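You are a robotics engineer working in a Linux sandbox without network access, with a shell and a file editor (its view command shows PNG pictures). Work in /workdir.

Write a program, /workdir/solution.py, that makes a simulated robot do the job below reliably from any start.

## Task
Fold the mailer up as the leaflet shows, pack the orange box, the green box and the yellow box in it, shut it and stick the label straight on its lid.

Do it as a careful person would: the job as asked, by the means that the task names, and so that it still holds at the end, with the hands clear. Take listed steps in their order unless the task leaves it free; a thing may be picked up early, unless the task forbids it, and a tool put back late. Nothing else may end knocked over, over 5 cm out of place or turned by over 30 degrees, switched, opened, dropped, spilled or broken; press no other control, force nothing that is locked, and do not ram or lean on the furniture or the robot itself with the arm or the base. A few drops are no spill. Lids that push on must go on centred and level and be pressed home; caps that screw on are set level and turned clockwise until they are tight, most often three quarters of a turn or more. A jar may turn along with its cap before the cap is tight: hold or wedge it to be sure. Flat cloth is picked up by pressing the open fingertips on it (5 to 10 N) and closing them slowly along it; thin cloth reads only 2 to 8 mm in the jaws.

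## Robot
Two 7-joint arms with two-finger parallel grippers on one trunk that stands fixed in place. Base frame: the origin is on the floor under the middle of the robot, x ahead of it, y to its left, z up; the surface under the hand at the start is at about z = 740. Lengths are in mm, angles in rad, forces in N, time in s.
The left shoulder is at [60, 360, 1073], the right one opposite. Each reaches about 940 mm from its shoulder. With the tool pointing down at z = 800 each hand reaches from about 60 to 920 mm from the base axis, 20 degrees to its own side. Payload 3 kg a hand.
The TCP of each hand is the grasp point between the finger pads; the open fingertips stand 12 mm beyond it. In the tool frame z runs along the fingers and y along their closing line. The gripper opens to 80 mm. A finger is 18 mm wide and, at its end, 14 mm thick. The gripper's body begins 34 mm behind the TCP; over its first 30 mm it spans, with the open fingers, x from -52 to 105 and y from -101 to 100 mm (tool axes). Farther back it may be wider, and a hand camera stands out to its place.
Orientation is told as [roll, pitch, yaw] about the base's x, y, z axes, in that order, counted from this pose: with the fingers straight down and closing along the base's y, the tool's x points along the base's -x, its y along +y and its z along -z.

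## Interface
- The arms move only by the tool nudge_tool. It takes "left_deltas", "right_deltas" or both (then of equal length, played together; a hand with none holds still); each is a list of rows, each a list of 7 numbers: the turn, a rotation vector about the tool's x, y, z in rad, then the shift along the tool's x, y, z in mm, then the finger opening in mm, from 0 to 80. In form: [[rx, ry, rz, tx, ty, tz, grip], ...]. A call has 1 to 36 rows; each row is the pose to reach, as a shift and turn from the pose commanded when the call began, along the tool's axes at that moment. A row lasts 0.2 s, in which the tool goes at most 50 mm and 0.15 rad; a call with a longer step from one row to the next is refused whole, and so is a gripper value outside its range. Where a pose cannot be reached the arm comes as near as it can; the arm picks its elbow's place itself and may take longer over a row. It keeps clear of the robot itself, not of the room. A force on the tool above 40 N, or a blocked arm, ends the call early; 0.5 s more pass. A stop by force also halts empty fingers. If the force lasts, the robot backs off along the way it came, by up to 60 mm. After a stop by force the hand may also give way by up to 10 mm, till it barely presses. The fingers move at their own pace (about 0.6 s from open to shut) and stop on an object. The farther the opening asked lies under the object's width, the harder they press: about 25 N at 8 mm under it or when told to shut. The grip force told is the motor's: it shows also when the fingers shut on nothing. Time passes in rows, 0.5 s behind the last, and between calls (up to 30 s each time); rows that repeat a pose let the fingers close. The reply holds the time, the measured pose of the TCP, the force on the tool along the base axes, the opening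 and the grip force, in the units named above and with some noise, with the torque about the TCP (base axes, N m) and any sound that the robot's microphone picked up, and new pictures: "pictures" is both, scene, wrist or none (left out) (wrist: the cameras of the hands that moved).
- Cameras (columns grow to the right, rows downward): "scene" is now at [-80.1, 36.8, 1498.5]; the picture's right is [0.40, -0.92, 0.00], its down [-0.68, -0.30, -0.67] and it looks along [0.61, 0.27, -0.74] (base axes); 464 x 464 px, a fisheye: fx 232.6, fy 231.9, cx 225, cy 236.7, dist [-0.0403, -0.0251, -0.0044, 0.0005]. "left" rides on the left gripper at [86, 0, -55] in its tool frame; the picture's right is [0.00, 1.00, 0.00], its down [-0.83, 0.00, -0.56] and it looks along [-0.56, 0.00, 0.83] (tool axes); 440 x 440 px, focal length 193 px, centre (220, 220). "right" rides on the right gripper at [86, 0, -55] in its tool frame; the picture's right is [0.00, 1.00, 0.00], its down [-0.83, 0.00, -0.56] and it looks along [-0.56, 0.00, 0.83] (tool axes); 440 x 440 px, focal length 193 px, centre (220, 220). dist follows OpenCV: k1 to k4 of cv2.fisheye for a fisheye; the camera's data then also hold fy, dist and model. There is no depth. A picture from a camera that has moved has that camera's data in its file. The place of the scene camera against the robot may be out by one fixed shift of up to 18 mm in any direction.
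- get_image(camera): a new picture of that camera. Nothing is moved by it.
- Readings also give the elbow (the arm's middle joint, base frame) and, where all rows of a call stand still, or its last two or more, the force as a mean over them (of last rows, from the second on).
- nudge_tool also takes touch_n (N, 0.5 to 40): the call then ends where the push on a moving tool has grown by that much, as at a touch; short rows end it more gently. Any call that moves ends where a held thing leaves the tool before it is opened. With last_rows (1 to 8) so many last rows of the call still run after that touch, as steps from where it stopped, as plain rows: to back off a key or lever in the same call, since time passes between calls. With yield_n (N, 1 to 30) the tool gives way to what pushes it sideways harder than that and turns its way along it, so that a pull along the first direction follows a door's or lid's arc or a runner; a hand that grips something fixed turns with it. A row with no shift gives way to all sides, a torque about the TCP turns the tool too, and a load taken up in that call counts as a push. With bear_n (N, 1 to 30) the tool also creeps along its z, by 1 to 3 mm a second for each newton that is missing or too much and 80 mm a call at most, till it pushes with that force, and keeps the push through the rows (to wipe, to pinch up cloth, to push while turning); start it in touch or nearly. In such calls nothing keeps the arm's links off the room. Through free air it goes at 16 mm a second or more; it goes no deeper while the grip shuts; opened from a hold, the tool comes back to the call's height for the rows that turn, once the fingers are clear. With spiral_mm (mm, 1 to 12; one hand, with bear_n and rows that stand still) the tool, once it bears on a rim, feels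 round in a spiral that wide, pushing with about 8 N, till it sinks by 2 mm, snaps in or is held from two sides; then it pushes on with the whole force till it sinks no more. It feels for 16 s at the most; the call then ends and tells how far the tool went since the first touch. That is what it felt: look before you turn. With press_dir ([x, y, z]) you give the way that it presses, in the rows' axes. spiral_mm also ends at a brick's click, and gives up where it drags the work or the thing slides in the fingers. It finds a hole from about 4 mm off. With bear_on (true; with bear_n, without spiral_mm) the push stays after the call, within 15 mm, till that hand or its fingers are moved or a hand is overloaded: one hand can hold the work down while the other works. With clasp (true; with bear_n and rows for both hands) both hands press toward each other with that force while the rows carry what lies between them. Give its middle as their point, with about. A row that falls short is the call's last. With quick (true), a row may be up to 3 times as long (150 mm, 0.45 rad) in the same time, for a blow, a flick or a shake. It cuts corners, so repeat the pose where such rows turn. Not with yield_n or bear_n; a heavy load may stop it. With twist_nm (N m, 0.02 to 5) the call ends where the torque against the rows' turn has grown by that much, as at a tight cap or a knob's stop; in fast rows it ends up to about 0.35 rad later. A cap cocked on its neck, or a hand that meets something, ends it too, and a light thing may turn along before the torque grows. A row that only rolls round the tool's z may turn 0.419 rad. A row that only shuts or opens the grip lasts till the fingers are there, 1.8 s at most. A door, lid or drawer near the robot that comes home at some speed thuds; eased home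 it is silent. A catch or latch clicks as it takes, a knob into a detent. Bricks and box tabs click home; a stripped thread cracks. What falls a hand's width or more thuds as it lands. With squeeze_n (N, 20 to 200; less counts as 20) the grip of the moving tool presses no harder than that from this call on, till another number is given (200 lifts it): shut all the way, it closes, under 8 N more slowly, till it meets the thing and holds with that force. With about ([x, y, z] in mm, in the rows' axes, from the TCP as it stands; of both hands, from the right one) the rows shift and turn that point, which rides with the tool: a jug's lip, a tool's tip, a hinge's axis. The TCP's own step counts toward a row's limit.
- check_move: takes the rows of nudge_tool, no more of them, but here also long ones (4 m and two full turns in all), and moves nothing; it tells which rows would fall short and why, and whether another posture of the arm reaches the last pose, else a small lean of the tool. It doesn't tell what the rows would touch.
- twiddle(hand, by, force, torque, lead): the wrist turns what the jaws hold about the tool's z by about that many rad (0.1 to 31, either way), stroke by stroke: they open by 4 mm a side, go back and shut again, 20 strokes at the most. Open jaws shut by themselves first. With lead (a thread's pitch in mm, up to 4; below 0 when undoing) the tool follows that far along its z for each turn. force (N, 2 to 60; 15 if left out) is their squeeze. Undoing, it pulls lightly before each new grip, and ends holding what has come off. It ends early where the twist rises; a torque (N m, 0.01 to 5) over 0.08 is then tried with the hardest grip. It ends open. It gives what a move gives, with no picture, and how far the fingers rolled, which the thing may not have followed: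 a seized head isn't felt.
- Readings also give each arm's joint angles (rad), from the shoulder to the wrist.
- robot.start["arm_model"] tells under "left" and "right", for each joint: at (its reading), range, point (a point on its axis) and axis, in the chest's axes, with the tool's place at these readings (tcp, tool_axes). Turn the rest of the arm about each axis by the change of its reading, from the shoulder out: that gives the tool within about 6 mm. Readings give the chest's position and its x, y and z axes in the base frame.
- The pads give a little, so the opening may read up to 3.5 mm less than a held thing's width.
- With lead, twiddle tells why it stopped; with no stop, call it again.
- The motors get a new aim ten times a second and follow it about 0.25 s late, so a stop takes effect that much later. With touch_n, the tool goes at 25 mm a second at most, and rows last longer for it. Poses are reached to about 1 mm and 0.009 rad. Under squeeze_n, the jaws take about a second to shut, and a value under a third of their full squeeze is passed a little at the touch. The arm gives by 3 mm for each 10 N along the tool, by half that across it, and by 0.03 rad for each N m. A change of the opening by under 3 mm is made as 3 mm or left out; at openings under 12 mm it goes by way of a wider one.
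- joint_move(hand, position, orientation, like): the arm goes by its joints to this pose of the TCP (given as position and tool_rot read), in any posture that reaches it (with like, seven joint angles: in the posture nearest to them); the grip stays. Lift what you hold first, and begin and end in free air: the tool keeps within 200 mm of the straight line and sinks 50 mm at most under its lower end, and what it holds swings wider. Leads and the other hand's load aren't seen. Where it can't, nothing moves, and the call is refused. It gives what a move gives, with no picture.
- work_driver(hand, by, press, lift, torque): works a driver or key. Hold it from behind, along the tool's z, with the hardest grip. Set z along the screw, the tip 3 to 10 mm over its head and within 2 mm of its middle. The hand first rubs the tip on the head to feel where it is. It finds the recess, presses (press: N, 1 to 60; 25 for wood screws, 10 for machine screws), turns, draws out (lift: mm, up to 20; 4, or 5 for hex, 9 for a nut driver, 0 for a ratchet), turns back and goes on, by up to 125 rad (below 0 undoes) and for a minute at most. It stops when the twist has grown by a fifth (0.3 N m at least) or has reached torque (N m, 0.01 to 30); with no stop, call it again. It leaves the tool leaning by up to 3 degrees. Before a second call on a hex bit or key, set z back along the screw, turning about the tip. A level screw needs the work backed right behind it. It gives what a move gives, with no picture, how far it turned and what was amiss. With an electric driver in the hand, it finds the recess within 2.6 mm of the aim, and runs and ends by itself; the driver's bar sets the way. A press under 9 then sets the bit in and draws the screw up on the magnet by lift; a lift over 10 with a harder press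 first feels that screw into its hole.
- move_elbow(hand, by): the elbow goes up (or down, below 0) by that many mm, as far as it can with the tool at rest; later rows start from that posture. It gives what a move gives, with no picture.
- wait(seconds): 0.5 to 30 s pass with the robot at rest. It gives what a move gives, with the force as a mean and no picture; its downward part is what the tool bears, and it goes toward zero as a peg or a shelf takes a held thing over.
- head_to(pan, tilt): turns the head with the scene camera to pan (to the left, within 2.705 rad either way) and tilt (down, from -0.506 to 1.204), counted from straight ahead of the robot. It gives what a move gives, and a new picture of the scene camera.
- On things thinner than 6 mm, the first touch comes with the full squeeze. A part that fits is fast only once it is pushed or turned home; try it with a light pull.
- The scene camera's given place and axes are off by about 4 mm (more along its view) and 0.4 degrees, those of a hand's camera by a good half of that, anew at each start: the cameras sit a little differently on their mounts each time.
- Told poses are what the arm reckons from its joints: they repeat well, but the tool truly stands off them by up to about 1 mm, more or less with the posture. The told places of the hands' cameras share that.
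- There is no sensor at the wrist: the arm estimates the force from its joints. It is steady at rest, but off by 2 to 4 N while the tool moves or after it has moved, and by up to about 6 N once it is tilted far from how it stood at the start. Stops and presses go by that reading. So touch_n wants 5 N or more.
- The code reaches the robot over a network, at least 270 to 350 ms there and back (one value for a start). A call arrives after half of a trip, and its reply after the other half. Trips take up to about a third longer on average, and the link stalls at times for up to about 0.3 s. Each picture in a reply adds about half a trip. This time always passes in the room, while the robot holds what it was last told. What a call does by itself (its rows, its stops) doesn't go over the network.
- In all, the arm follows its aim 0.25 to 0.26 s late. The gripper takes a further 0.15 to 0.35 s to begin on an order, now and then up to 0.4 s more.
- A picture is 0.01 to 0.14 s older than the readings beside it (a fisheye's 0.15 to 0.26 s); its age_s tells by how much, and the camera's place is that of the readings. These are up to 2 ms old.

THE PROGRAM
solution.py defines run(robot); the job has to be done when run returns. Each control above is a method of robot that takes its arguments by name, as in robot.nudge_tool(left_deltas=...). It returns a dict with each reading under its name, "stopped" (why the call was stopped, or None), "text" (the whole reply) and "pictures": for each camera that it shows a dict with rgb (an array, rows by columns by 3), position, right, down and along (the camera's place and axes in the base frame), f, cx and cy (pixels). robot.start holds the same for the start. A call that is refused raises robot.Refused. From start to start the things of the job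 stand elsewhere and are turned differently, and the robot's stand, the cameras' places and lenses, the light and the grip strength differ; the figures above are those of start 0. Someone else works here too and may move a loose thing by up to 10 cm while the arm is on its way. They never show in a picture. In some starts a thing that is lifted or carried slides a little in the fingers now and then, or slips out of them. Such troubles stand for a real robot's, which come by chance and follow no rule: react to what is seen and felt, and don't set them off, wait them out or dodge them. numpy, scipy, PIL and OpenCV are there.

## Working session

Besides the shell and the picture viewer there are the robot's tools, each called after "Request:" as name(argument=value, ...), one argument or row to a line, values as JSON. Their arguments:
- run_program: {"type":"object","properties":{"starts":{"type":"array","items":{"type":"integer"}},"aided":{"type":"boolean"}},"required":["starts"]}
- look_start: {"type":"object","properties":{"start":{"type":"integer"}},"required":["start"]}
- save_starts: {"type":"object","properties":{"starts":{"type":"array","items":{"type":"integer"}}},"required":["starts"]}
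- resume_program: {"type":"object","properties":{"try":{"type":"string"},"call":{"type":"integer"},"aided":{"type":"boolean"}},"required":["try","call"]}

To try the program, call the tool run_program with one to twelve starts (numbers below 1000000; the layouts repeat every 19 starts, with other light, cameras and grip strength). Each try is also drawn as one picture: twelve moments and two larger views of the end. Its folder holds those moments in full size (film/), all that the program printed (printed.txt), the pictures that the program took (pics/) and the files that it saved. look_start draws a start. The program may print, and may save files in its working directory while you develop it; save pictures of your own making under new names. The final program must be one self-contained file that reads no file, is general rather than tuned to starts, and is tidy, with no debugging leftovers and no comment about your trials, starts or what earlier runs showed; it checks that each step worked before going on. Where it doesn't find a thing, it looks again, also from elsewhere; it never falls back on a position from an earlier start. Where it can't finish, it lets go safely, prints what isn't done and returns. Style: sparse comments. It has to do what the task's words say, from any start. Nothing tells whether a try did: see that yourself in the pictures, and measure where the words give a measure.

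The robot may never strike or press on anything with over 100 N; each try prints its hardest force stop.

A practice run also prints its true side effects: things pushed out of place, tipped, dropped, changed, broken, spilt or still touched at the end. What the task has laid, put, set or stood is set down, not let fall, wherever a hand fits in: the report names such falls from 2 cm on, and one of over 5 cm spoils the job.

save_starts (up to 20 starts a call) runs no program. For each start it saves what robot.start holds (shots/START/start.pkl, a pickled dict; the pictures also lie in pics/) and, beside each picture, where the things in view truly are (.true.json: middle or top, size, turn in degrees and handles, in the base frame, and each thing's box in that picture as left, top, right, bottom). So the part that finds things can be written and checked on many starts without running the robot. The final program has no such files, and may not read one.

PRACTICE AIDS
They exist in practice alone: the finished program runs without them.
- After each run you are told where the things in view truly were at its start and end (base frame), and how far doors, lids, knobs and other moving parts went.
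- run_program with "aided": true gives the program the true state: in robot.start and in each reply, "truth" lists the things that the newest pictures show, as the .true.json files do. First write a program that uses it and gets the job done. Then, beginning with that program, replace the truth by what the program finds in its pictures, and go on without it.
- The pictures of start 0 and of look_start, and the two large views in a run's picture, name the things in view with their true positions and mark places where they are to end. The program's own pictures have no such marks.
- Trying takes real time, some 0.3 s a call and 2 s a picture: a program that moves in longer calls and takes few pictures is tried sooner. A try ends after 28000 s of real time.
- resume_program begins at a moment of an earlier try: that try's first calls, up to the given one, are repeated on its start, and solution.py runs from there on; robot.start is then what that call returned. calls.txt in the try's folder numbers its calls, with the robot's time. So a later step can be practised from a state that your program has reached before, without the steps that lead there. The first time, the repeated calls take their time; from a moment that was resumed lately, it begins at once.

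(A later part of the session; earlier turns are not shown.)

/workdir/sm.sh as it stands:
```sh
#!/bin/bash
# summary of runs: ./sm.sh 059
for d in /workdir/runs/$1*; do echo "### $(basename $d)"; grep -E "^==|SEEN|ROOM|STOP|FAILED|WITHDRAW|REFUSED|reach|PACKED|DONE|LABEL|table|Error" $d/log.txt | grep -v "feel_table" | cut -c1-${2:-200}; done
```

Request:
run_program(
  starts=[1,3,4,5],
  aided=true,
)

```text
start 1: the program ran to its end; ended at 746 s after 208 calls; force stops 1, the hardest at 44 N; side effects: none; picture: runs/068_start1/film.png
truly, at the start (base frame, mm): mailer middle [483.0, 99.0, 741.0], turned -61.0 degrees; orange box middle [537.0, -299.0, 756.0], turned -84.0 degrees; mailer inside top [486.0, 101.0, 743.0], turned -61.0 degrees; green box middle [621.0, -295.0, 756.0], turned -91.0 degrees; yellow box middle [705.0, -290.0, 756.0], turned -85.0 degrees; label middle [591.0, 443.0, 815.0], turned -96.0 degrees; mailer back wall middle [568.0, 147.0, 741.0], turned to -0.0 degrees (shut 90.0, open 0.0); mailer left back ear middle [507.0, 254.0, 741.0], turned to 0.0 degrees (shut 90.0, open 0.0); mailer lid middle [652.0, 195.0, 741.0], turned to -0.0 degrees (shut 90.0, open 0.0); mailer left lid wing middle [597.0, 294.0, 741.0], turned to 0.0 degrees (shut 90.0, open 0.0); service kit board middle [622.0, -295.0, 744.0], turned -87.0 degrees; mailer left outer wall middle [417.0, 217.0, 741.0], turned to 0.0 degrees (shut 90.0, open 0.0); mailer right back ear middle [627.0, 40.0, 741.0], turned to 0.0 degrees (shut 90.0, open 0.0); mailer right lid wing middle [708.0, 95.0, 741.0], turned to 0.0 degrees (shut 90.0, open 0.0); mailer left wall top middle [397.0, 252.0, 741.0], turned to 0.0 degrees (shut 90.0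, open 0.0); mailer tuck flap middle [733.0, 240.0, 741.0], turned to -0.0 degrees (shut 90.0, open 0.0)
truly, at the end (base frame, mm): mailer middle [479.0, 53.0, 741.0], turned -91.0 degrees; orange box middle [537.0, -299.0, 756.0], turned -84.0 degrees; mailer inside top [483.0, 53.0, 743.0], turned -91.0 degrees; green box middle [621.0, -295.0, 756.0], turned -91.0 degrees; yellow box middle [705.0, -290.0, 756.0], turned -85.0 degrees; label middle [591.0, 443.0, 815.0], turned -96.0 degrees; mailer right lid wing middle [540.0, -58.0, 875.0], turned to 32.5 degrees (shut 90.0, open 0.0); mailer left lid wing middle [558.0, 166.0, 874.0], turned to 0.9 degrees (shut 90.0, open 0.0); mailer left wall top middle [482.0, 197.0, 802.0], turned to 40.3 degrees (shut 90.0, open 0.0); mailer left inner wall middle [481.0, 162.0, 815.0], turned to 72.0 degrees (shut 90.0, open 0.0); mailer tuck flap middle [567.0, 51.0, 966.0], turned to -0.8 degrees (shut 90.0, open 0.0); mailer right back ear middle [516.0, -43.0, 780.0], turned to 88.4 degrees (shut 90.0, open 0.0); mailer lid middle [556.0, 51.0, 874.0], turned to 0.7 degrees (shut 90.0, open 0.0); mailer left outer wall middle [481.0, 174.0, 770.0], turned to 51.3 degrees (shut 90.0, open 0.0); mailer right front ear middle [443.0, -42.0, 777.0], turned to 88.9 degrees (shut 90.0, open 0.0); mailer left back ear middle [519.0, 149.0, 780.0], turned to 86.9 degrees (shut 90.0, open 0.0)
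truly, parts that move: mailer back wall turns from 90 (shut) to 0 (open) degrees: -0 at the start, -0 to 144 on the way, 82.8 at the end; mailer left back ear turns from 90 (shut) to 0 (open) degrees: 0 at the start, -18 to 146.8 on the way, 86.9 at the end; mailer lid turns from 90 (shut) to 0 (open) degrees: -0 at the start, -0.3 to 8.1 on the way, 0.7 at the end; mailer left lid wing turns from 90 (shut) to 0 (open) degrees: 0 at the start, 0 to 5.7 on the way, 0.9 at the end; mailer left outer wall turns from 90 (shut) to 0 (open) degrees: 0 at the start, -0.7 to 90.4 on the way, 51.3 at the end; mailer right back ear turns from 90 (shut) to 0 (open) degrees: 0 at the start, -18 to 150.7 on the way, 88.4 at the end; mailer right lid wing turns from 90 (shut) to 0 (open) degrees: 0 at the start, 0 to 70 on the way, 32.5 at the end; mailer left wall top turns from 90 (shut) to 0 (open) degrees: 0 at the start, -1.1 to 61.4 on the way, 40.3 at the end
Stopped in 8 fold and lock the left wall: the tabs did not click

start 3: the program ran to its end; ended at 577 s after 161 calls; force stops 3, the hardest at 48 N; side effects: none; picture: runs/068_start3/film.png
truly, at the start (base frame, mm): mailer middle [415.0, 44.0, 741.0], turned -103.0 degrees; orange box middle [535.0, -328.0, 756.0], turned 80.0 degrees; mailer inside top [419.0, 43.0, 743.0], turned -103.0 degrees; green box middle [453.0, -309.0, 756.0], turned 73.0 degrees; yellow box middle [371.0, -290.0, 756.0], turned 79.0 degrees; label middle [548.0, 419.0, 815.0], turned -97.0 degrees; service kit board middle [452.0, -309.0, 744.0], turned 77.0 degrees; mailer right lid wing middle [579.0, -111.0, 741.0], turned to 0.0 degrees (shut 90.0, open 0.0); mailer right inner wall middle [367.0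, -165.0, 741.0], turned to 0.0 degrees (shut 90.0, open 0.0); mailer left back ear middle [537.0, 142.0, 741.0], turned to 0.0 degrees (shut 90.0, open 0.0); mailer right back ear middle [482.0, -97.0, 741.0], turned to 0.0 degrees (shut 90.0, open 0.0); mailer left lid wing middle [631.0, 112.0, 741.0], turned to 0.0 degrees (shut 90.0, open 0.0); mailer right wall top middle [376.0, -127.0, 741.0], turned to 0.0 degrees (shut 90.0, open 0.0); mailer left outer wall middle [446.0, 175.0, 741.0], turned to 0.0 degrees (shut 90.0, open 0.0); mailer left wall top middle [455.0, 214.0, 741.0], turned to 0.0 degrees (shut 90.0, open 0.0); mailer back wall middle [511.0, 22.0, 741.0], turned to -0.0 degrees (shut 90.0, open 0.0)
truly, at the end (base frame, mm): mailer middle [408.0, 249.0, 741.0], turned -90.0 degrees; orange box middle [536.0, -332.0, 756.0], turned 80.0 degrees; mailer inside top [412.0, 249.0, 743.0], turned -90.0 degrees; green box middle [454.0, -313.0, 756.0], turned 73.0 degrees; yellow box middle [372.0, -294.0, 756.0], turned 79.0 degrees; label middle [572.0, 474.0, 815.0], turned -123.0 degrees; mailer left lid wing middle [489.0, 363.0, 873.0], turned to 1.0 degrees (shut 90.0, open 0.0); mailer right lid wing middle [476.0, 138.0, 875.0], turned to 30.9 degrees (shut 90.0, open 0.0); mailer left inner wall middle [408.0, 361.0, 820.0], turned to 73.2 degrees (shut 90.0, open 0.0); mailer left wall top middle [407.0, 393.0, 802.0], turned to 30.4 degrees (shut 90.0, open 0.0); mailer tuck flap middle [504.0, 249.0, 965.0], turned to -0.6 degrees (shut 90.0, open 0.0); mailer lid middle [489.0, 249.0, 873.0], turned to 0.1 degrees (shut 90.0, open 0.0); mailer left back ear middle [447.0, 347.0, 780.0], turned to 83.8 degrees (shut 90.0, open 0.0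); mailer left outer wall middle [407.0, 370.0, 770.0], turned to 51.2 degrees (shut 90.0, open 0.0); mailer right back ear middle [448.0, 152.0, 780.0], turned to 85.9 degrees (shut 90.0, open 0.0); mailer left front ear middle [373.0, 344.0, 777.0], turned to 90.0 degrees (shut 90.0, open 0.0)
truly, parts that move: mailer right lid wing turns from 90 (shut) to 0 (open) degrees: 0 at the start, 0 to 67.7 on the way, 30.9 at the end; mailer right inner wall turns from 90 (shut) to 0 (open) degrees: 0 at the start, 0 to 1.1 on the way, 0.1 at the end; mailer left back ear turns from 90 (shut) to 0 (open) degrees: 0 at the start, -14.4 to 141.7 on the way, 83.8 at the end; mailer right back ear turns from 90 (shut) to 0 (open) degrees: 0 at the start, -14.4 to 146.8 on the way, 85.9 at the end; mailer left lid wing turns from 90 (shut) to 0 (open) degrees: 0 at the start, 0 to 6.2 on the way, 1 at the end; mailer right wall top turns from 90 (shut) to 0 (open) degrees: 0 at the start, -1 to 0.1 on the way, 0.1 at the end; mailer left outer wall turns from 90 (shut) to 0 (open) degrees: 0 at the start, -0.6 to 90.4 on the way, 51.2 at the end; mailer left wall top turns from 90 (shut) to 0 (open) degrees: 0 at the start, -1 to 57.5 on the way, 30.4 at the end
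Stopped in 8 fold and lock the left wall: stopped in row 8 (left hand): the force on the tool passed its limit at 44 N (the readings are from after the stop); the commanded pose is now the measured one

start 4: the program ran to its end; ended at 1142 s after 318 calls; force stops 3, the hardest at 50 N; side effects: none; picture: runs/068_start4/film.png
truly, at the start (base frame, mm): mailer middle [518.0, 72.0, 741.0], turned -101.0 degrees; orange box middle [513.0, -297.0, 756.0], turned -102.0 degrees; mailer inside top [522.0, 71.0, 743.0], turned -101.0 degrees; green box middle [594.0, -318.0, 756.0], turned -109.0 degrees; yellow box middle [676.0, -340.0, 756.0], turned -103.0 degrees; label middle [610.0, 390.0, 815.0], turned -115.0 degrees; service kit board middle [595.0, -319.0, 744.0], turned -105.0 degrees; mailer left outer wall middle [545.0, 204.0, 741.0], turned to 0.0 degrees (shut 90.0, open 0.0); mailer left front ear middle [448.0, 211.0, 741.0], turned to -0.0 degrees (shut 90.0, open 0.0); mailer left wall top middle [553.0, 243.0, 741.0], turned to 0.0 degrees (shut 90.0, open 0.0); mailer right inner wall middle [476.0, -138.0, 741.0], turned to 0.0 degrees (shut 90.0, open 0.0); mailer left inner wall middle [561.0, 282.0, 741.0], turned to 0.0 degrees (shut 90.0, open 0.0); mailer right back ear middle [588.0, -68.0, 741.0], turned to 0.0 degrees (shut 90.0, open 0.0); mailer right lid wing middle [686.0, -79.0, 741.0], turned to 0.0 degrees (shut 90.0, open 0.0); mailer right wall top middle [483.0, -100.0, 741.0], turned to 0.0 degrees (shut 90.0, open 0.0); mailer left back ear middle [637.0, 173.0, 741.0], turned to 0.0 degrees (shut 90.0, open 0.0)
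truly, at the end (base frame, mm): label middle [484.0, 7.0, 814.0], turned -85.0 degrees; mailer left wall top middle [477.0, 104.0, 814.0], turned to 92.2 degrees (shut 90.0, open 0.0); mailer right wall top middle [492.0, -86.0, 815.0], turned to 77.2 degrees (shut 90.0, open 0.0); mailer left lid wing middle [479.0, 95.0, 785.0], turned to 90.9 degrees (shut 90.0, open 0.0); mailer left outer wall middle [476.0, 107.0, 778.0], turned to 89.6 degrees (shut 90.0, open 0.0); mailer right outer wall middle [492.0, -89.0, 778.0], turned to 89.7 degrees (shut 90.0, open 0.0); mailer left inner wall middle [477.0, 100.0, 778.0], turned to 87.2 degrees (shut 90.0, open 0.0); mailer right inner wall middle [492.0, -82.0, 780.0], turned to 102.1 degrees (shut 90.0, open 0.0); mailer lid middle [485.0, 9.0, 812.0], turned to 91.5 degrees (shut 90.0, open 0.0); mailer back wall middle [545.0, 14.0, 778.0], turned to 90.7 degrees (shut 90.0, open 0.0); service kit board middle [596.0, -320.0, 744.0], turned -104.0 degrees; label feeder middle [634.0, 379.0, 777.0], turned -115.0 degrees; mailer front wall middle [423.0, 4.0, 778.0], turned to 89.4 degrees (shut 90.0, open 0.0)
truly, parts that move: mailer left outer wall turns from 90 (shut) to 0 (open) degrees: 0 at the start, -0.2 to 90.4 on the way, 89.6 at the end; mailer left front ear turns from 90 (shut) to 0 (open) degrees: -0 at the start, -49.3 to 147.4 on the way, 90 at the end; mailer left wall top turns from 90 (shut) to 0 (open) degrees: 0 at the start, -1.1 to 94.2 on the way, 92.2 at the end; mailer right inner wall turns from 90 (shut) to 0 (open) degrees: 0 at the start, 0 to 137 on the way, 102.1 at the end; mailer left inner wall turns from 90 (shut) to 0 (open) degrees: 0 at the start, 0 to 131.4 on the way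, 87.2 at the end; mailer right back ear turns from 90 (shut) to 0 (open) degrees: 0 at the start, -18.7 to 145.1 on the way, 89.6 at the end; mailer right lid wing turns from 90 (shut) to 0 (open) degrees: 0 at the start, -9 to 155.6 on the way, 90.8 at the end; mailer right wall top turns from 90 (shut) to 0 (open) degrees: 0 at the start, -1.1 to 79.6 on the way, 77.2 at the end
done

start 5: the program ran to its end; ended at 837 s after 250 calls; force stops 1, the hardest at 46 N; side effects: sk suppressor was dropped, not set down; yellow box was let fall 10 cm into its place; picture: runs/068_start5/film.png
truly, at the start (base frame, mm): mailer middle [454.0, 56.0, 741.0], turned -129.0 degrees; orange box middle [655.0, -367.0, 756.0], turned 61.0 degrees; mailer inside top [458.0, 53.0, 743.0], turned -129.0 degrees; green box middle [584.0, -322.0, 756.0], turned 54.0 degrees; yellow box middle [512.0, -278.0, 756.0], turned 60.0 degrees; label middle [552.0, 417.0, 815.0], turned -109.0 degrees; mailer right lid wing middle [533.0, -156.0, 741.0], turned to 0.0 degrees (shut 90.0, open 0.0); mailer right back ear middle [452.0, -100.0, 741.0], turned to 0.0 degrees (shut 90.0, open 0.0); mailer left wall top middle [565.0, 192.0, 741.0], turned to 0.0 degrees (shut 90.0, open 0.0); mailer left outer wall middle [540.0, 161.0, 741.0], turned to 0.0 degrees (shut 90.0, open 0.0); mailer left back ear middle [607.0, 90.0, 741.0], turned to 0.0 degrees (shut 90.0, open 0.0); mailer left inner wall middle [589.0, 222.0, 741.0], turned to 0.0 degrees (shut 90.0, open 0.0); service kit board middle [583.0, -322.0, 744.0], turned 58.0 degrees; mailer right inner wall middle [319.0, -110.0, 741.0], turned to 0.0 degrees (shut 90.0, open 0.0); mailer right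 wall top middle [344.0, -80.0, 741.0], turned to 0.0 degrees (shut 90.0, open 0.0); mailer left front ear middle [457.0, 212.0, 741.0], turned to -0.0 degrees (shut 90.0, open 0.0)
truly, at the end (base frame, mm): mailer middle [475.0, 107.0, 741.0], turned -91.0 degrees; orange box middle [482.0, 60.0, 751.0], turned -4.0 degrees; mailer inside top [479.0, 107.0, 743.0], turned -91.0 degrees; green box middle [480.0, 156.0, 751.0], turned 2.0 degrees; yellow box middle [473.0, 104.0, 751.0], turned -5.0 degrees; label middle [552.0, 417.0, 815.0], turned -109.0 degrees; mailer right lid wing middle [539.0, -9.0, 874.0], turned to -4.2 degrees (shut 90.0, open 0.0); mailer left lid wing middle [542.0, 220.0, 875.0], turned to 1.2 degrees (shut 90.0, open 0.0); mailer tuck flap middle [543.0, 106.0, 967.0], turned to -0.8 degrees (shut 90.0, open 0.0); mailer left wall top middle [477.0, 202.0, 815.0], turned to 81.5 degrees (shut 90.0, open 0.0); mailer right wall top middle [473.0, 12.0, 815.0], turned to 81.7 degrees (shut 90.0, open 0.0); mailer lid middle [540.0, 106.0, 874.0], turned to -0.8 degrees (shut 90.0, open 0.0); mailer left outer wall middle [478.0, 206.0, 778.0], turned to 89.7 degrees (shut 90.0, open 0.0); mailer right outer wall middle [473.0, 9.0, 778.0], turned to 89.7 degrees (shut 90.0, open 0.0); mailer left inner wall middle [477.0, 198.0, 780.0], turned to 97.9 degrees (shut 90.0, open 0.0); mailer right back ear middle [508.0, 11.0, 777.0], turned to 89.6 degrees (shut 90.0, open 0.0)
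truly, parts that move: mailer right lid wing turns from 90 (shut) to 0 (open) degrees: 0 at the start, -22.1 to 68.5 on the way, -4.2 at the end; mailer right back ear turns from 90 (shut) to 0 (open) degrees: 0 at the start, -16.2 to 148.6 on the way, 89.6 at the end; mailer left wall top turns from 90 (shut) to 0 (open) degrees: 0 at the start, -1.1 to 83.4 on the way, 81.5 at the end; mailer left outer wall turns from 90 (shut) to 0 (open) degrees: 0 at the start, -0.7 to 90.4 on the way, 89.7 at the end; mailer left back ear turns from 90 (shut) to 0 (open) degrees: 0 at the start, -16.2 to 145.7 on the way, 89.6 at the end; mailer left inner wall turns from 90 (shut) to 0 (open) degrees: 0 at the start, 0 to 131.8 on the way, 97.9 at the end; mailer right inner wall turns from 90 (shut) to 0 (open) degrees: 0 at the start, 0 to 137.9 on the way, 97.6 at the end; mailer right wall top turns from 90 (shut) to 0 (open) degrees: 0 at the start, -1.1 to 82.9 on the way, 81.7 at the end
Stopped in 13 pack the yellow box: the yellow box cannot be found
```

```bash
cd /workdir; ./sm.sh 068_start1 190 | sed -n '1,200p' | grep -v ROOM; awk '/^== 8/,0' runs/068_start1/log.txt | head -60 | cut -c1-170
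```

```text
### 068_start1
== 0 find the things call 0
   NOT SEEN span None true (483.0,99.0,29.0)
   SEEN (481.1,102.9,29.0) true (483.0,99.0,29.0) tilt 0 ov=0.96 cpu 0.6
   table (350.7,0.0,0.0) board (622.3,-296.5,93.0) label (592.7,444.0,-6.0) ('scene', array([ 7. ,  1.1,  6.9, -0.1,  0.1,  0.1, -0.1])) ('right', array([ 2.1,  0.5, -0.6, -0.2, -0. , -0.1, 
== 1 lay the blank square call 4
   SEEN (482.3,100.0,29.3) true (483.0,99.0,29.0) tilt 0 ov=0.96 cpu 0.4
   SEEN (482.1,100.4,29.4) true (483.0,99.0,29.0) tilt 0 ov=0.97 cpu 0.4
   SEEN (450.7,80.0,0.1) true (451.0,80.0,0.0) tilt 0 ov=0.97 cpu 0.4
== 2 raise the front wall call 12
   SEEN (451.2,79.3,0.4) true (451.0,79.0,1.0) tilt 0 ov=0.97 F=91/? lFE=-23/-24 rFE=-25/-24 cpu 0.6
== 3 raise a wing call 21
   SEEN (451.2,76.5,0.4) true (451.0,77.0,0.0) tilt 0 ov=0.97 F=91/? lFE=-23/-24 rFE=-25/-24 rW=25/? cpu 0.8
== 4 raise the back wall call 28
   SEEN (450.3,77.3,0.3) true (451.0,76.0,0.0) tilt 0 ov=0.95 F=85/? B=85/? lFE=-23/-24 lBE=-7/-7 rFE=-26/-24 rBE=-8/-7 rW=34/36 cpu 0.9
== 5 fold in the right ears call 45
   SEEN (451.9,77.2,0.7) true (452.0,77.0,1.0) tilt 0 ov=0.96 F=78/? B=60/? lFE=-23/? lBE=-7/-7 rFE=90/89 rBE=91/89 rW=32/33 cpu 0.6
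== 6 fold in the left ears call 65
   SEEN (446.0,31.5,0.0) true (446.0,30.0,0.0) tilt 0 ov=0.96 F=91/? B=63/? lFE=-23/-23 lBE=-6/-7 rFE=90/89 rBE=91/89 rW=32/33 cpu 0.3
   SEEN (447.8,31.1,-0.1) true (448.0,31.0,0.0) tilt 0 ov=0.96 F=77/? B=61/? lFE=89/89 lBE=88/87 rFE=91/89 rBE=92/89 rW=32/33 cpu 1.1
== 7 stand the walls upright call 87
   SEEN (448.3,29.1,-0.2) true (449.0,30.0,0.0) tilt 0 ov=0.96 F=92/? B=86/? lFE=89/89 lBE=88/87 rFE=91/89 rBE=92/89 rW=31/33 cpu 0.9
== 8 fold and lock the left wall call 96
104 t=395 roll_wall:999  l[24] e=7.4,39.4,-15.6 w=0.0 STOP stopped in row 6 (left hand): the force on the tool passed its limit at 44 N (the readings
   WITHDRAW stopped in row 6 (left hand): the force on the tool passed i attempt:1216 <lambda>:1259 fold_wall:973 roll_wall:999 go:655 both:652 move:555
108 t=407 raise_elbow:566  lq=-0.1,-0.3,0.4,2.6,0.4,0.9,-1.6  left hand out of reach, approached as far as the arm can: row 1
   SEEN (450.1,13.4,0.7) true (450.0,15.0,1.0) tilt 0 ov=0.96 F=92/? B=85/? lFE=88/89 lBE=83/87 lT=-38/? lI=73/37 rFE=91/89 rBE=92/89 rW=29/33 cpu 4.5
   SEEN (475.4,55.9,-0.2) true (476.0,56.0,0.0) tilt 0 ov=0.96 F=91/? B=83/? lFE=87/89 lBE=83/87 lO=3/? lT=-39/? lI=71/37 rFE=91/89 rBE=92/89 rW=31/33 cpu 0.5
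   WITHDRAW the tabs did not click attempt:1216 <lambda>:1259 fold_wall:974 latch_wall:1026
   SEEN (478.3,54.4,-1.0) true (479.0,54.0,-1.0) tilt 0 ov=0.96 F=91/? B=84/? lFE=89/? lBE=89/87 lO=51/51 lT=50/39 lI=57/72 rFE=91/89 rBE=92/88 rW=30/33 cpu 2.9
   WITHDRAW the tabs did not click attempt:1216 <lambda>:1259 fold_wall:974 latch_wall:1026
208 t=746 raise_elbow:566  lq=0.7,-0.3,-0.6,2.5,0.1,0.8,-1.5  left hand out of reach, approached as far as the arm can: row 1
   SEEN (479.0,53.2,-1.1) true (479.0,53.0,-1.0) tilt 0 ov=0.95 F=91/? B=84/? lFE=89/? lBE=90/87 lO=51/51 lT=51/40 lI=58/72 rFE=91/89 rBE=93/88 rW=30/32 cpu 3.1
   WITHDRAW the tabs did not click run:1381 <lambda>:1233 attempt:1223 attempt:1216 <lambda>:1259 fold_wall:974 latch_wall:1026
FAILED fold and lock the left wall the tabs did not click
== 8 fold and lock the left wall call 96
   ROOM left wall now 16 best (475.7,55.0,0.0) 23
97 t=376 press:677  r[7] e=0.7,0.6,-1.1 w=79.9 
98 t=379 press:678  r[9] e=0.8,0.3,9.2 w=79.9 rF=-5,1,24 
99 t=381 roll_wall:994  l[4] e=-0.6,-0.0,0.0 w=0.0 rF=-5,0,25 
100 t=382 skim:700  l[4] e=-0.3,0.3,0.6 w=0.0 rF=-6,1,28 
101 t=384 skim:701  l[5] e=-0.0,-0.3,-0.2 w=0.0 rF=-6,1,28 
102 t=388 roll_wall:996  l[13] e=-0.2,5.0,-0.8 w=0.0 lF=-1,16,2 rF=-3,-5,26 
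103 t=393 roll_wall:997  l[20] e=1.0,1.8,1.9 w=0.0 lF=0,5,4 rF=-3,-7,26 
104 t=395 roll_wall:999  l[24] e=7.4,39.4,-15.6 w=0.0 STOP stopped in row 6 (left hand): the force on the tool passed its limit at 44 N (the readings
   WITHDRAW stopped in row 6 (left hand): the force on the tool passed i attempt:1216 <lambda>:1259 fold_wall:973 roll_wall:999 go:655 both:652 move:555
105 t=398 withdraw:715  l[13] e=-0.6,-0.9,1.2 w=0.0 rF=-1,-1,5 
106 t=402 withdraw:715  r[13] e=0.1,-0.2,-1.2 w=79.9 
107 t=404 overview:731  l[6] e=-0.6,-0.8,0.4 w=79.9 r[6] e=-0.2,-0.2,-0.4 w=79.9 
108 t=407 raise_elbow:566  lq=-0.1,-0.3,0.4,2.6,0.4,0.9,-1.6  left hand out of reach, approached as far as the arm can: row 1
   SEEN (450.1,13.4,0.7) true (450.0,15.0,1.0) tilt 0 ov=0.96 F=92/? B=85/? lFE=88/89 lBE=83/87 lT=-38/? lI=73/37 rFE=91/89 rBE=92/89 rW=29/33 cpu 4.5
   ROOM left wall now 3 best (475.7,55.0,0.0) 23
109 t=415 make_room:806  l[9] e=-0.0,-0.6,0.1 w=35.5 r[9] e=0.9,0.5,-0.6 w=79.9 
110 t=418 make_room:807  l[10] e=0.2,0.1,-0.3 w=2.7 
111 t=421 make_room:808  l[7] e=0.0,0.3,0.2 w=2.7 
112 t=424 make_room:810  l[11] e=-0.5,-0.6,0.7 w=29.7 
113 t=426 overview:731  l[7] e=-0.1,1.2,-0.4 w=79.9 r[7] e=-0.1,0.4,-0.2 w=79.9 
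   SEEN (475.4,55.9,-0.2) true (476.0,56.0,0.0) tilt 0 ov=0.96 F=91/? B=83/? lFE=87/89 lBE=83/87 lO=3/? lT=-39/? lI=71/37 rFE=91/89 rBE=92/89 rW=31/33 cpu 0.5
114 t=430 press:677  r[7] e=-0.6,-0.2,0.3 w=79.9 
115 t=432 press:678  r[9] e=0.5,0.1,9.0 w=79.9 rF=-7,-2,26 
116 t=434 roll_wall:994  l[4] e=0.3,-0.1,0.9 w=0.0 rF=-7,-2,27 
117 t=436 skim:700  l[4] e=0.2,-0.4,0.4 w=0.0 rF=-7,-2,26 
118 t=438 skim:701  l[5] e=0.0,0.1,0.4 w=0.0 rF=-6,-2,25 
119 t=441 roll_wall:996  l[13] e=0.2,-0.2,0.0 w=0.0 rF=-6,-2,26 
120 t=446 roll_wall:997  l[20] e=0.3,0.1,0.6 w=0.0 rF=-8,-3,28 
121 t=451 roll_wall:999  l[24] e=0.4,0.6,-0.2 w=0.0 rF=-5,-3,25 
122 t=455 roll_wall:1001  l[12] e=0.3,0.7,0.5 w=69.7 rF=-5,-2,26 
123 t=458 roll_wall:1002  l[12] e=-0.1,0.4,0.1 w=41.8 rF=-4,-1,25 
124 t=461 roll_wall:1004  l[10] e=-0.3,0.0,1.0 w=41.8 rF=-4,-1,25 
125 t=462 roll_wall:1005  l[3] e=-0.1,-1.5,0.6 w=24.8 lF=-1,-4,0 rF=-4,-2,24 
126 t=464 latch_wall:1012  l[7] e=-0.1,0.3,-0.4 w=8.5 rF=-3,-2,24 
127 t=467 latch_wall:1019  l[8] e=0.1,0.2,11.4 w=8.5 lF=-10,4,27 rF=-2,-2,23 
128 t=470 latch_wall:1024  l[12] e=0.3,1.6,9.3 w=8.6 lF=-9,5,23 rF=-2,-2,23 
129 t=474 latch_wall:1024  l[13] e=1.0,1.5,9.1 w=8.6 lF=-6,6,23 rF=-2,-2,23 
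130 t=477 latch_wall:1024  l[13] e=1.3,1.6,9.8 w=8.6 lF=-6,6,25 rF=-2,-2,23 
131 t=480 latch_wall:1024  l[13] e=1.6,1.3,10.3 w=8.6 lF=-4,5,24 rF=-1,-3,23 
132 t=484 latch_wall:1024  l[13] e=1.8,1.2,10.3 w=8.6 lF=-3,5,23 rF=-1,-3,23 
133 t=488 latch_wall:1024  l[13] e=2.3,1.4,10.0 w=8.6 lF=-4,7,24 rF=-1,-4,23 
134 t=491 latch_wall:1024  l[13] e=2.5,1.3,10.3 w=8.6 lF=-4,5,24 rF=-1,-3,23 
135 t=494 latch_wall:1024  l[13] e=2.7,1.3,10.3 w=8.6 lF=-3,5,23 rF=-0,-4,23 
136 t=498 latch_wall:1024  l[13] e=2.8,1.1,10.3 w=8.6 lF=-1,5,22 rF=-0,-4,23 
137 t=501 latch_wall:1024  l[13] e=2.8,1.1,10.3 w=8.6 lF=-2,5,23 rF=-0,-4,23 
138 t=505 latch_wall:1024  l[13] e=2.7,1.2,10.6 w=8.6 lF=-1,4,22 rF=0,-4,23 
139 t=508 latch_wall:1024  l[13] e=2.8,1.2,10.3 w=8.6 lF=-1,5,23 rF=0,-4,23 
140 t=512 latch_wall:1024  l[13] e=2.8,1.2,10.3 w=8.6 lF=-1,7,23 rF=0,-3,23 
141 t=515 latch_wall:1024  l[13] e=2.8,1.2,10.3 w=8.6 lF=-2,6,22 rF=-0,-4,23 
142 t=519 latch_wall:1024  l[13] e=2.8,1.3,10.3 w=8.6 lF=-1,4,22 rF=0,-4,23 
143 t=522 latch_wall:1024  l[13] e=2.8,1.3,10.3 w=8.6 lF=-2,6,22 rF=0,-4,23 
144 t=526 latch_wall:1024  l[13] e=2.9,1.3,10.3 w=8.6 lF=-1,6,23 rF=0,-4,23 
145 t=529 latch_wall:1024  l[13] e=2.9,1.4,10.3 w=8.6 lF=-3,6,23 rF=0,-3,23 
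146 t=533 latch_wall:1024  l[13] e=2.9,1.3,10.3 w=8.6 lF=-1,7,23 rF=0,-4,23 
147 t=536 latch_wall:1024  l[13] e=2.9,1.4,10.3 w=8.6 lF=-2,6,23 rF=0,-4,23 
148 t=540 latch_wall:1024  l[13] e=3.0,1.4,10.3 w=8.6 lF=-2,5,23 rF=0,-3,23 
149 t=543 latch_wall:1024  l[13] e=3.0,1.3,10.3 w=8.6 lF=-2,6,24 rF=1,-3,23 
150 t=546 latch_wall:1024  l[13] e=3.0,1.4,10.3 w=8.6 lF=-2,5,23 rF=0,-4,23 
```

```bash
cd /workdir; ./sm.sh 068_start3 190
```

```text
### 068_start3
== 0 find the things call 0
   NOT SEEN span None true (415.0,44.0,-13.0)
   SEEN (415.7,43.8,-13.5) true (415.0,44.0,-13.0) tilt 0 ov=0.94 cpu 0.8
   table (300.1,0.0,0.0) board (451.8,-310.1,76.7) label (548.1,414.0,-6.0) ('scene', array([ 8.9, 10.9, -0.7, -0.2,  0.4, -0.2, -0.2])) ('right', array([-0.9, -1.6,  5.6, -0.2, -0.1,  0.2, 
== 1 lay the blank square call 4
   ROOM front now 21 best (400.1,65.0,0.0) 31
   SEEN (415.2,42.8,-13.0) true (415.0,44.0,-13.0) tilt 0 ov=0.96 cpu 0.3
   SEEN (415.2,42.3,-13.0) true (415.0,44.0,-13.0) tilt 0 ov=0.97 cpu 0.5
   SEEN (400.8,64.3,-0.3) true (401.0,65.0,0.0) tilt 0 ov=0.97 cpu 0.3
== 2 raise the front wall call 12
22 t=81 raise_elbow:566  rq=1.1,-0.4,-0.6,2.6,-0.0,0.7,-1.0  right hand out of reach, approached as far as the arm can: row 1
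   SEEN (401.9,64.2,0.0) true (402.0,65.0,0.0) tilt 0 ov=0.96 F=92/? lFE=-27/-27 rFE=-28/-27 cpu 0.6
== 3 raise a wing call 22
   ROOM wing now 4 best (465.1,90.0,0.0) 18
28 t=100 raise_elbow:566  rq=1.1,-0.1,-0.7,2.4,0.1,0.7,-1.2  right hand out of reach, approached as far as the arm can: row 1
   SEEN (466.1,90.2,-0.1) true (466.0,91.0,0.0) tilt 0 ov=0.96 F=91/? lFE=-27/-27 rFE=-26/-27 cpu 0.4
36 t=126 raise_elbow:566  rq=1.1,-0.1,-0.6,2.4,0.2,0.7,-1.2  right hand out of reach, approached as far as the arm can: row 1
   SEEN (466.0,88.3,-0.2) true (466.0,89.0,0.0) tilt 0 ov=0.97 F=91/? lFE=-27/-27 rFE=-26/-27 rW=25/? cpu 0.5
== 4 raise the back wall call 36
   ROOM back now 9 best (455.1,90.0,0.0) 18
   SEEN (463.3,87.8,-0.9) true (464.0,88.0,-1.0) tilt 0 ov=0.96 F=88/? B=84/? lFE=-27/-27 rFE=-26/-27 rW=33/34 cpu 0.8
== 5 fold in the right ears call 53
   ROOM right ears now 7 best (445.1,95.0,0.0) 15
   SEEN (445.1,95.7,-0.2) true (445.0,96.0,0.0) tilt 0 ov=0.96 F=91/? B=81/? lFE=-27/-27 rFE=-27/-27 rW=33/34 cpu 0.4
79 t=294 raise_elbow:566  rq=1.1,-0.2,-0.6,2.5,0.1,0.7,-1.1  right hand out of reach, approached as far as the arm can: row 1
   SEEN (445.9,96.1,0.0) true (446.0,96.0,0.0) tilt 0 ov=0.97 F=79/? B=60/? lFE=-27/? rFE=90/90 rBE=88/87 rW=31/31 cpu 1.4
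== 6 fold in the left ears call 79
   ROOM left ears now -56 best (495.1,5.0,0.0) -7
85 t=314 raise_elbow:566  rq=1.0,-0.2,-0.7,2.4,0.1,0.8,-1.4  right hand out of reach, approached as far as the arm can: row 1
   SEEN (499.2,4.9,-0.4) true (500.0,5.0,0.0) tilt 0 ov=0.96 F=92/? B=66/? lFE=-27/-26 rFE=90/90 rBE=89/87 rW=31/31 cpu 0.5
103 t=376 raise_elbow:566  rq=1.0,-0.2,-0.7,2.4,0.2,0.8,-1.4  right hand out of reach, approached as far as the arm can: row 1
   SEEN (503.3,3.8,-1.2) true (504.0,4.0,-1.0) tilt 0 ov=0.96 F=75/? B=62/? lFE=93/93 lBE=86/84 rFE=90/90 rBE=89/87 rW=31/31 cpu 1.3
== 7 stand the walls upright call 103
   ROOM left ears now -9 best (495.1,5.0,0.0) -7
113 t=416 raise_elbow:566  rq=0.9,-0.1,-0.6,2.4,0.2,0.8,-1.4  right hand out of reach, approached as far as the arm can: row 1
   SEEN (503.9,3.3,-1.3) true (504.0,4.0,-1.0) tilt 0 ov=0.96 F=93/? B=85/? lFE=93/93 lBE=86/84 rFE=90/90 rBE=90/87 rW=30/31 cpu 1.0
== 8 fold and lock the left wall call 113
   ROOM left wall now -12 best (405.1,240.0,0.0) 5
   SEEN (403.2,231.4,-2.5) true (403.0,232.0,-2.0) tilt 0 ov=0.96 F=91/? B=75/? lFE=93/92 lBE=86/83 rFE=90/90 rBE=90/86 rW=29/31 cpu 0.6
122 t=450 skim:700  l[4] e=1.2,0.0,21.6 w=9.2 STOP stopped in row 4 (left hand): the force on the tool passed its limit at 40 N (the readings
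   WITHDRAW stopped in row 4 (left hand): the force on the tool passed i attempt:1216 <lambda>:1259 fold_wall:973 roll_wall:995 skim:700 fly:659 both:652 move:555
   SEEN (404.9,229.3,-2.9) true (405.0,231.0,-3.0) tilt 0 ov=0.96 F=91/? B=76/? lFE=91/92 lBE=84/83 lT=-33/? lI=34/-0 rFE=90/90 rBE=90/86 rW=29/31 cpu 2.7
   ROOM left wall now -8 best (405.1,240.0,0.0) 5
   SEEN (406.6,240.8,0.2) true (407.0,242.0,0.0) tilt 0 ov=0.96 F=91/? B=76/? lFE=91/92 lBE=84/83 lT=-33/? lI=34/-0 rFE=90/90 rBE=90/86 rW=30/31 cpu 0.4
138 t=498 roll_wall:999  l[24] e=7.9,48.0,-16.9 w=9.9 STOP stopped in row 5 (left hand): the force on the tool passed its limit at 48 N (the readings
   WITHDRAW stopped in row 5 (left hand): the force on the tool passed i attempt:1216 <lambda>:1259 fold_wall:973 roll_wall:999 go:655 both:652 move:555
142 t=511 raise_elbow:566  lq=-2.8,0.5,2.5,2.7,-0.1,0.9,-1.8  left hand out of reach, approached as far as the arm can: row 1
   SEEN (407.8,239.4,-0.1) true (408.0,240.0,0.0) tilt 0 ov=0.97 F=91/? B=76/? lFE=90/92 lBE=83/83 lO=4/? lT=-35/? lI=64/34 rFE=90/90 rBE=90/86 rW=30/31 cpu 3.6
   ROOM left wall now 6 best (405.1,240.0,0.0) 5
158 t=565 latch_wall:1019  l[8] e=2.1,2.2,13.4 w=8.6 STOP stopped in row 8 (left hand): the force on the tool passed its limit at 44 N (the readings
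   WITHDRAW stopped in row 8 (left hand): the force on the tool passed i attempt:1216 <lambda>:1259 fold_wall:974 latch_wall:1019 go:655 both:652 move:555
   SEEN (408.0,246.7,0.1) true (408.0,249.0,0.0) tilt 0 ov=0.96 F=91/? B=82/? lFE=90/90 lBE=89/84 lO=51/51 lT=51/30 lI=51/73 rFE=91/? rBE=90/86 rW=29/31 cpu 3.5
   WITHDRAW stopped in row 8 (left hand): the force on the tool passed i run:1381 <lambda>:1233 attempt:1223 attempt:1216 <lambda>:1259 fold_wall:974 latch_wall:1019 go:655 both:652 move:555
FAILED fold and lock the left wall stopped in row 8 (left hand): the force on the tool passed its limit at 44 N (the readings are from after the stop); the commanded pose is now the measured
```

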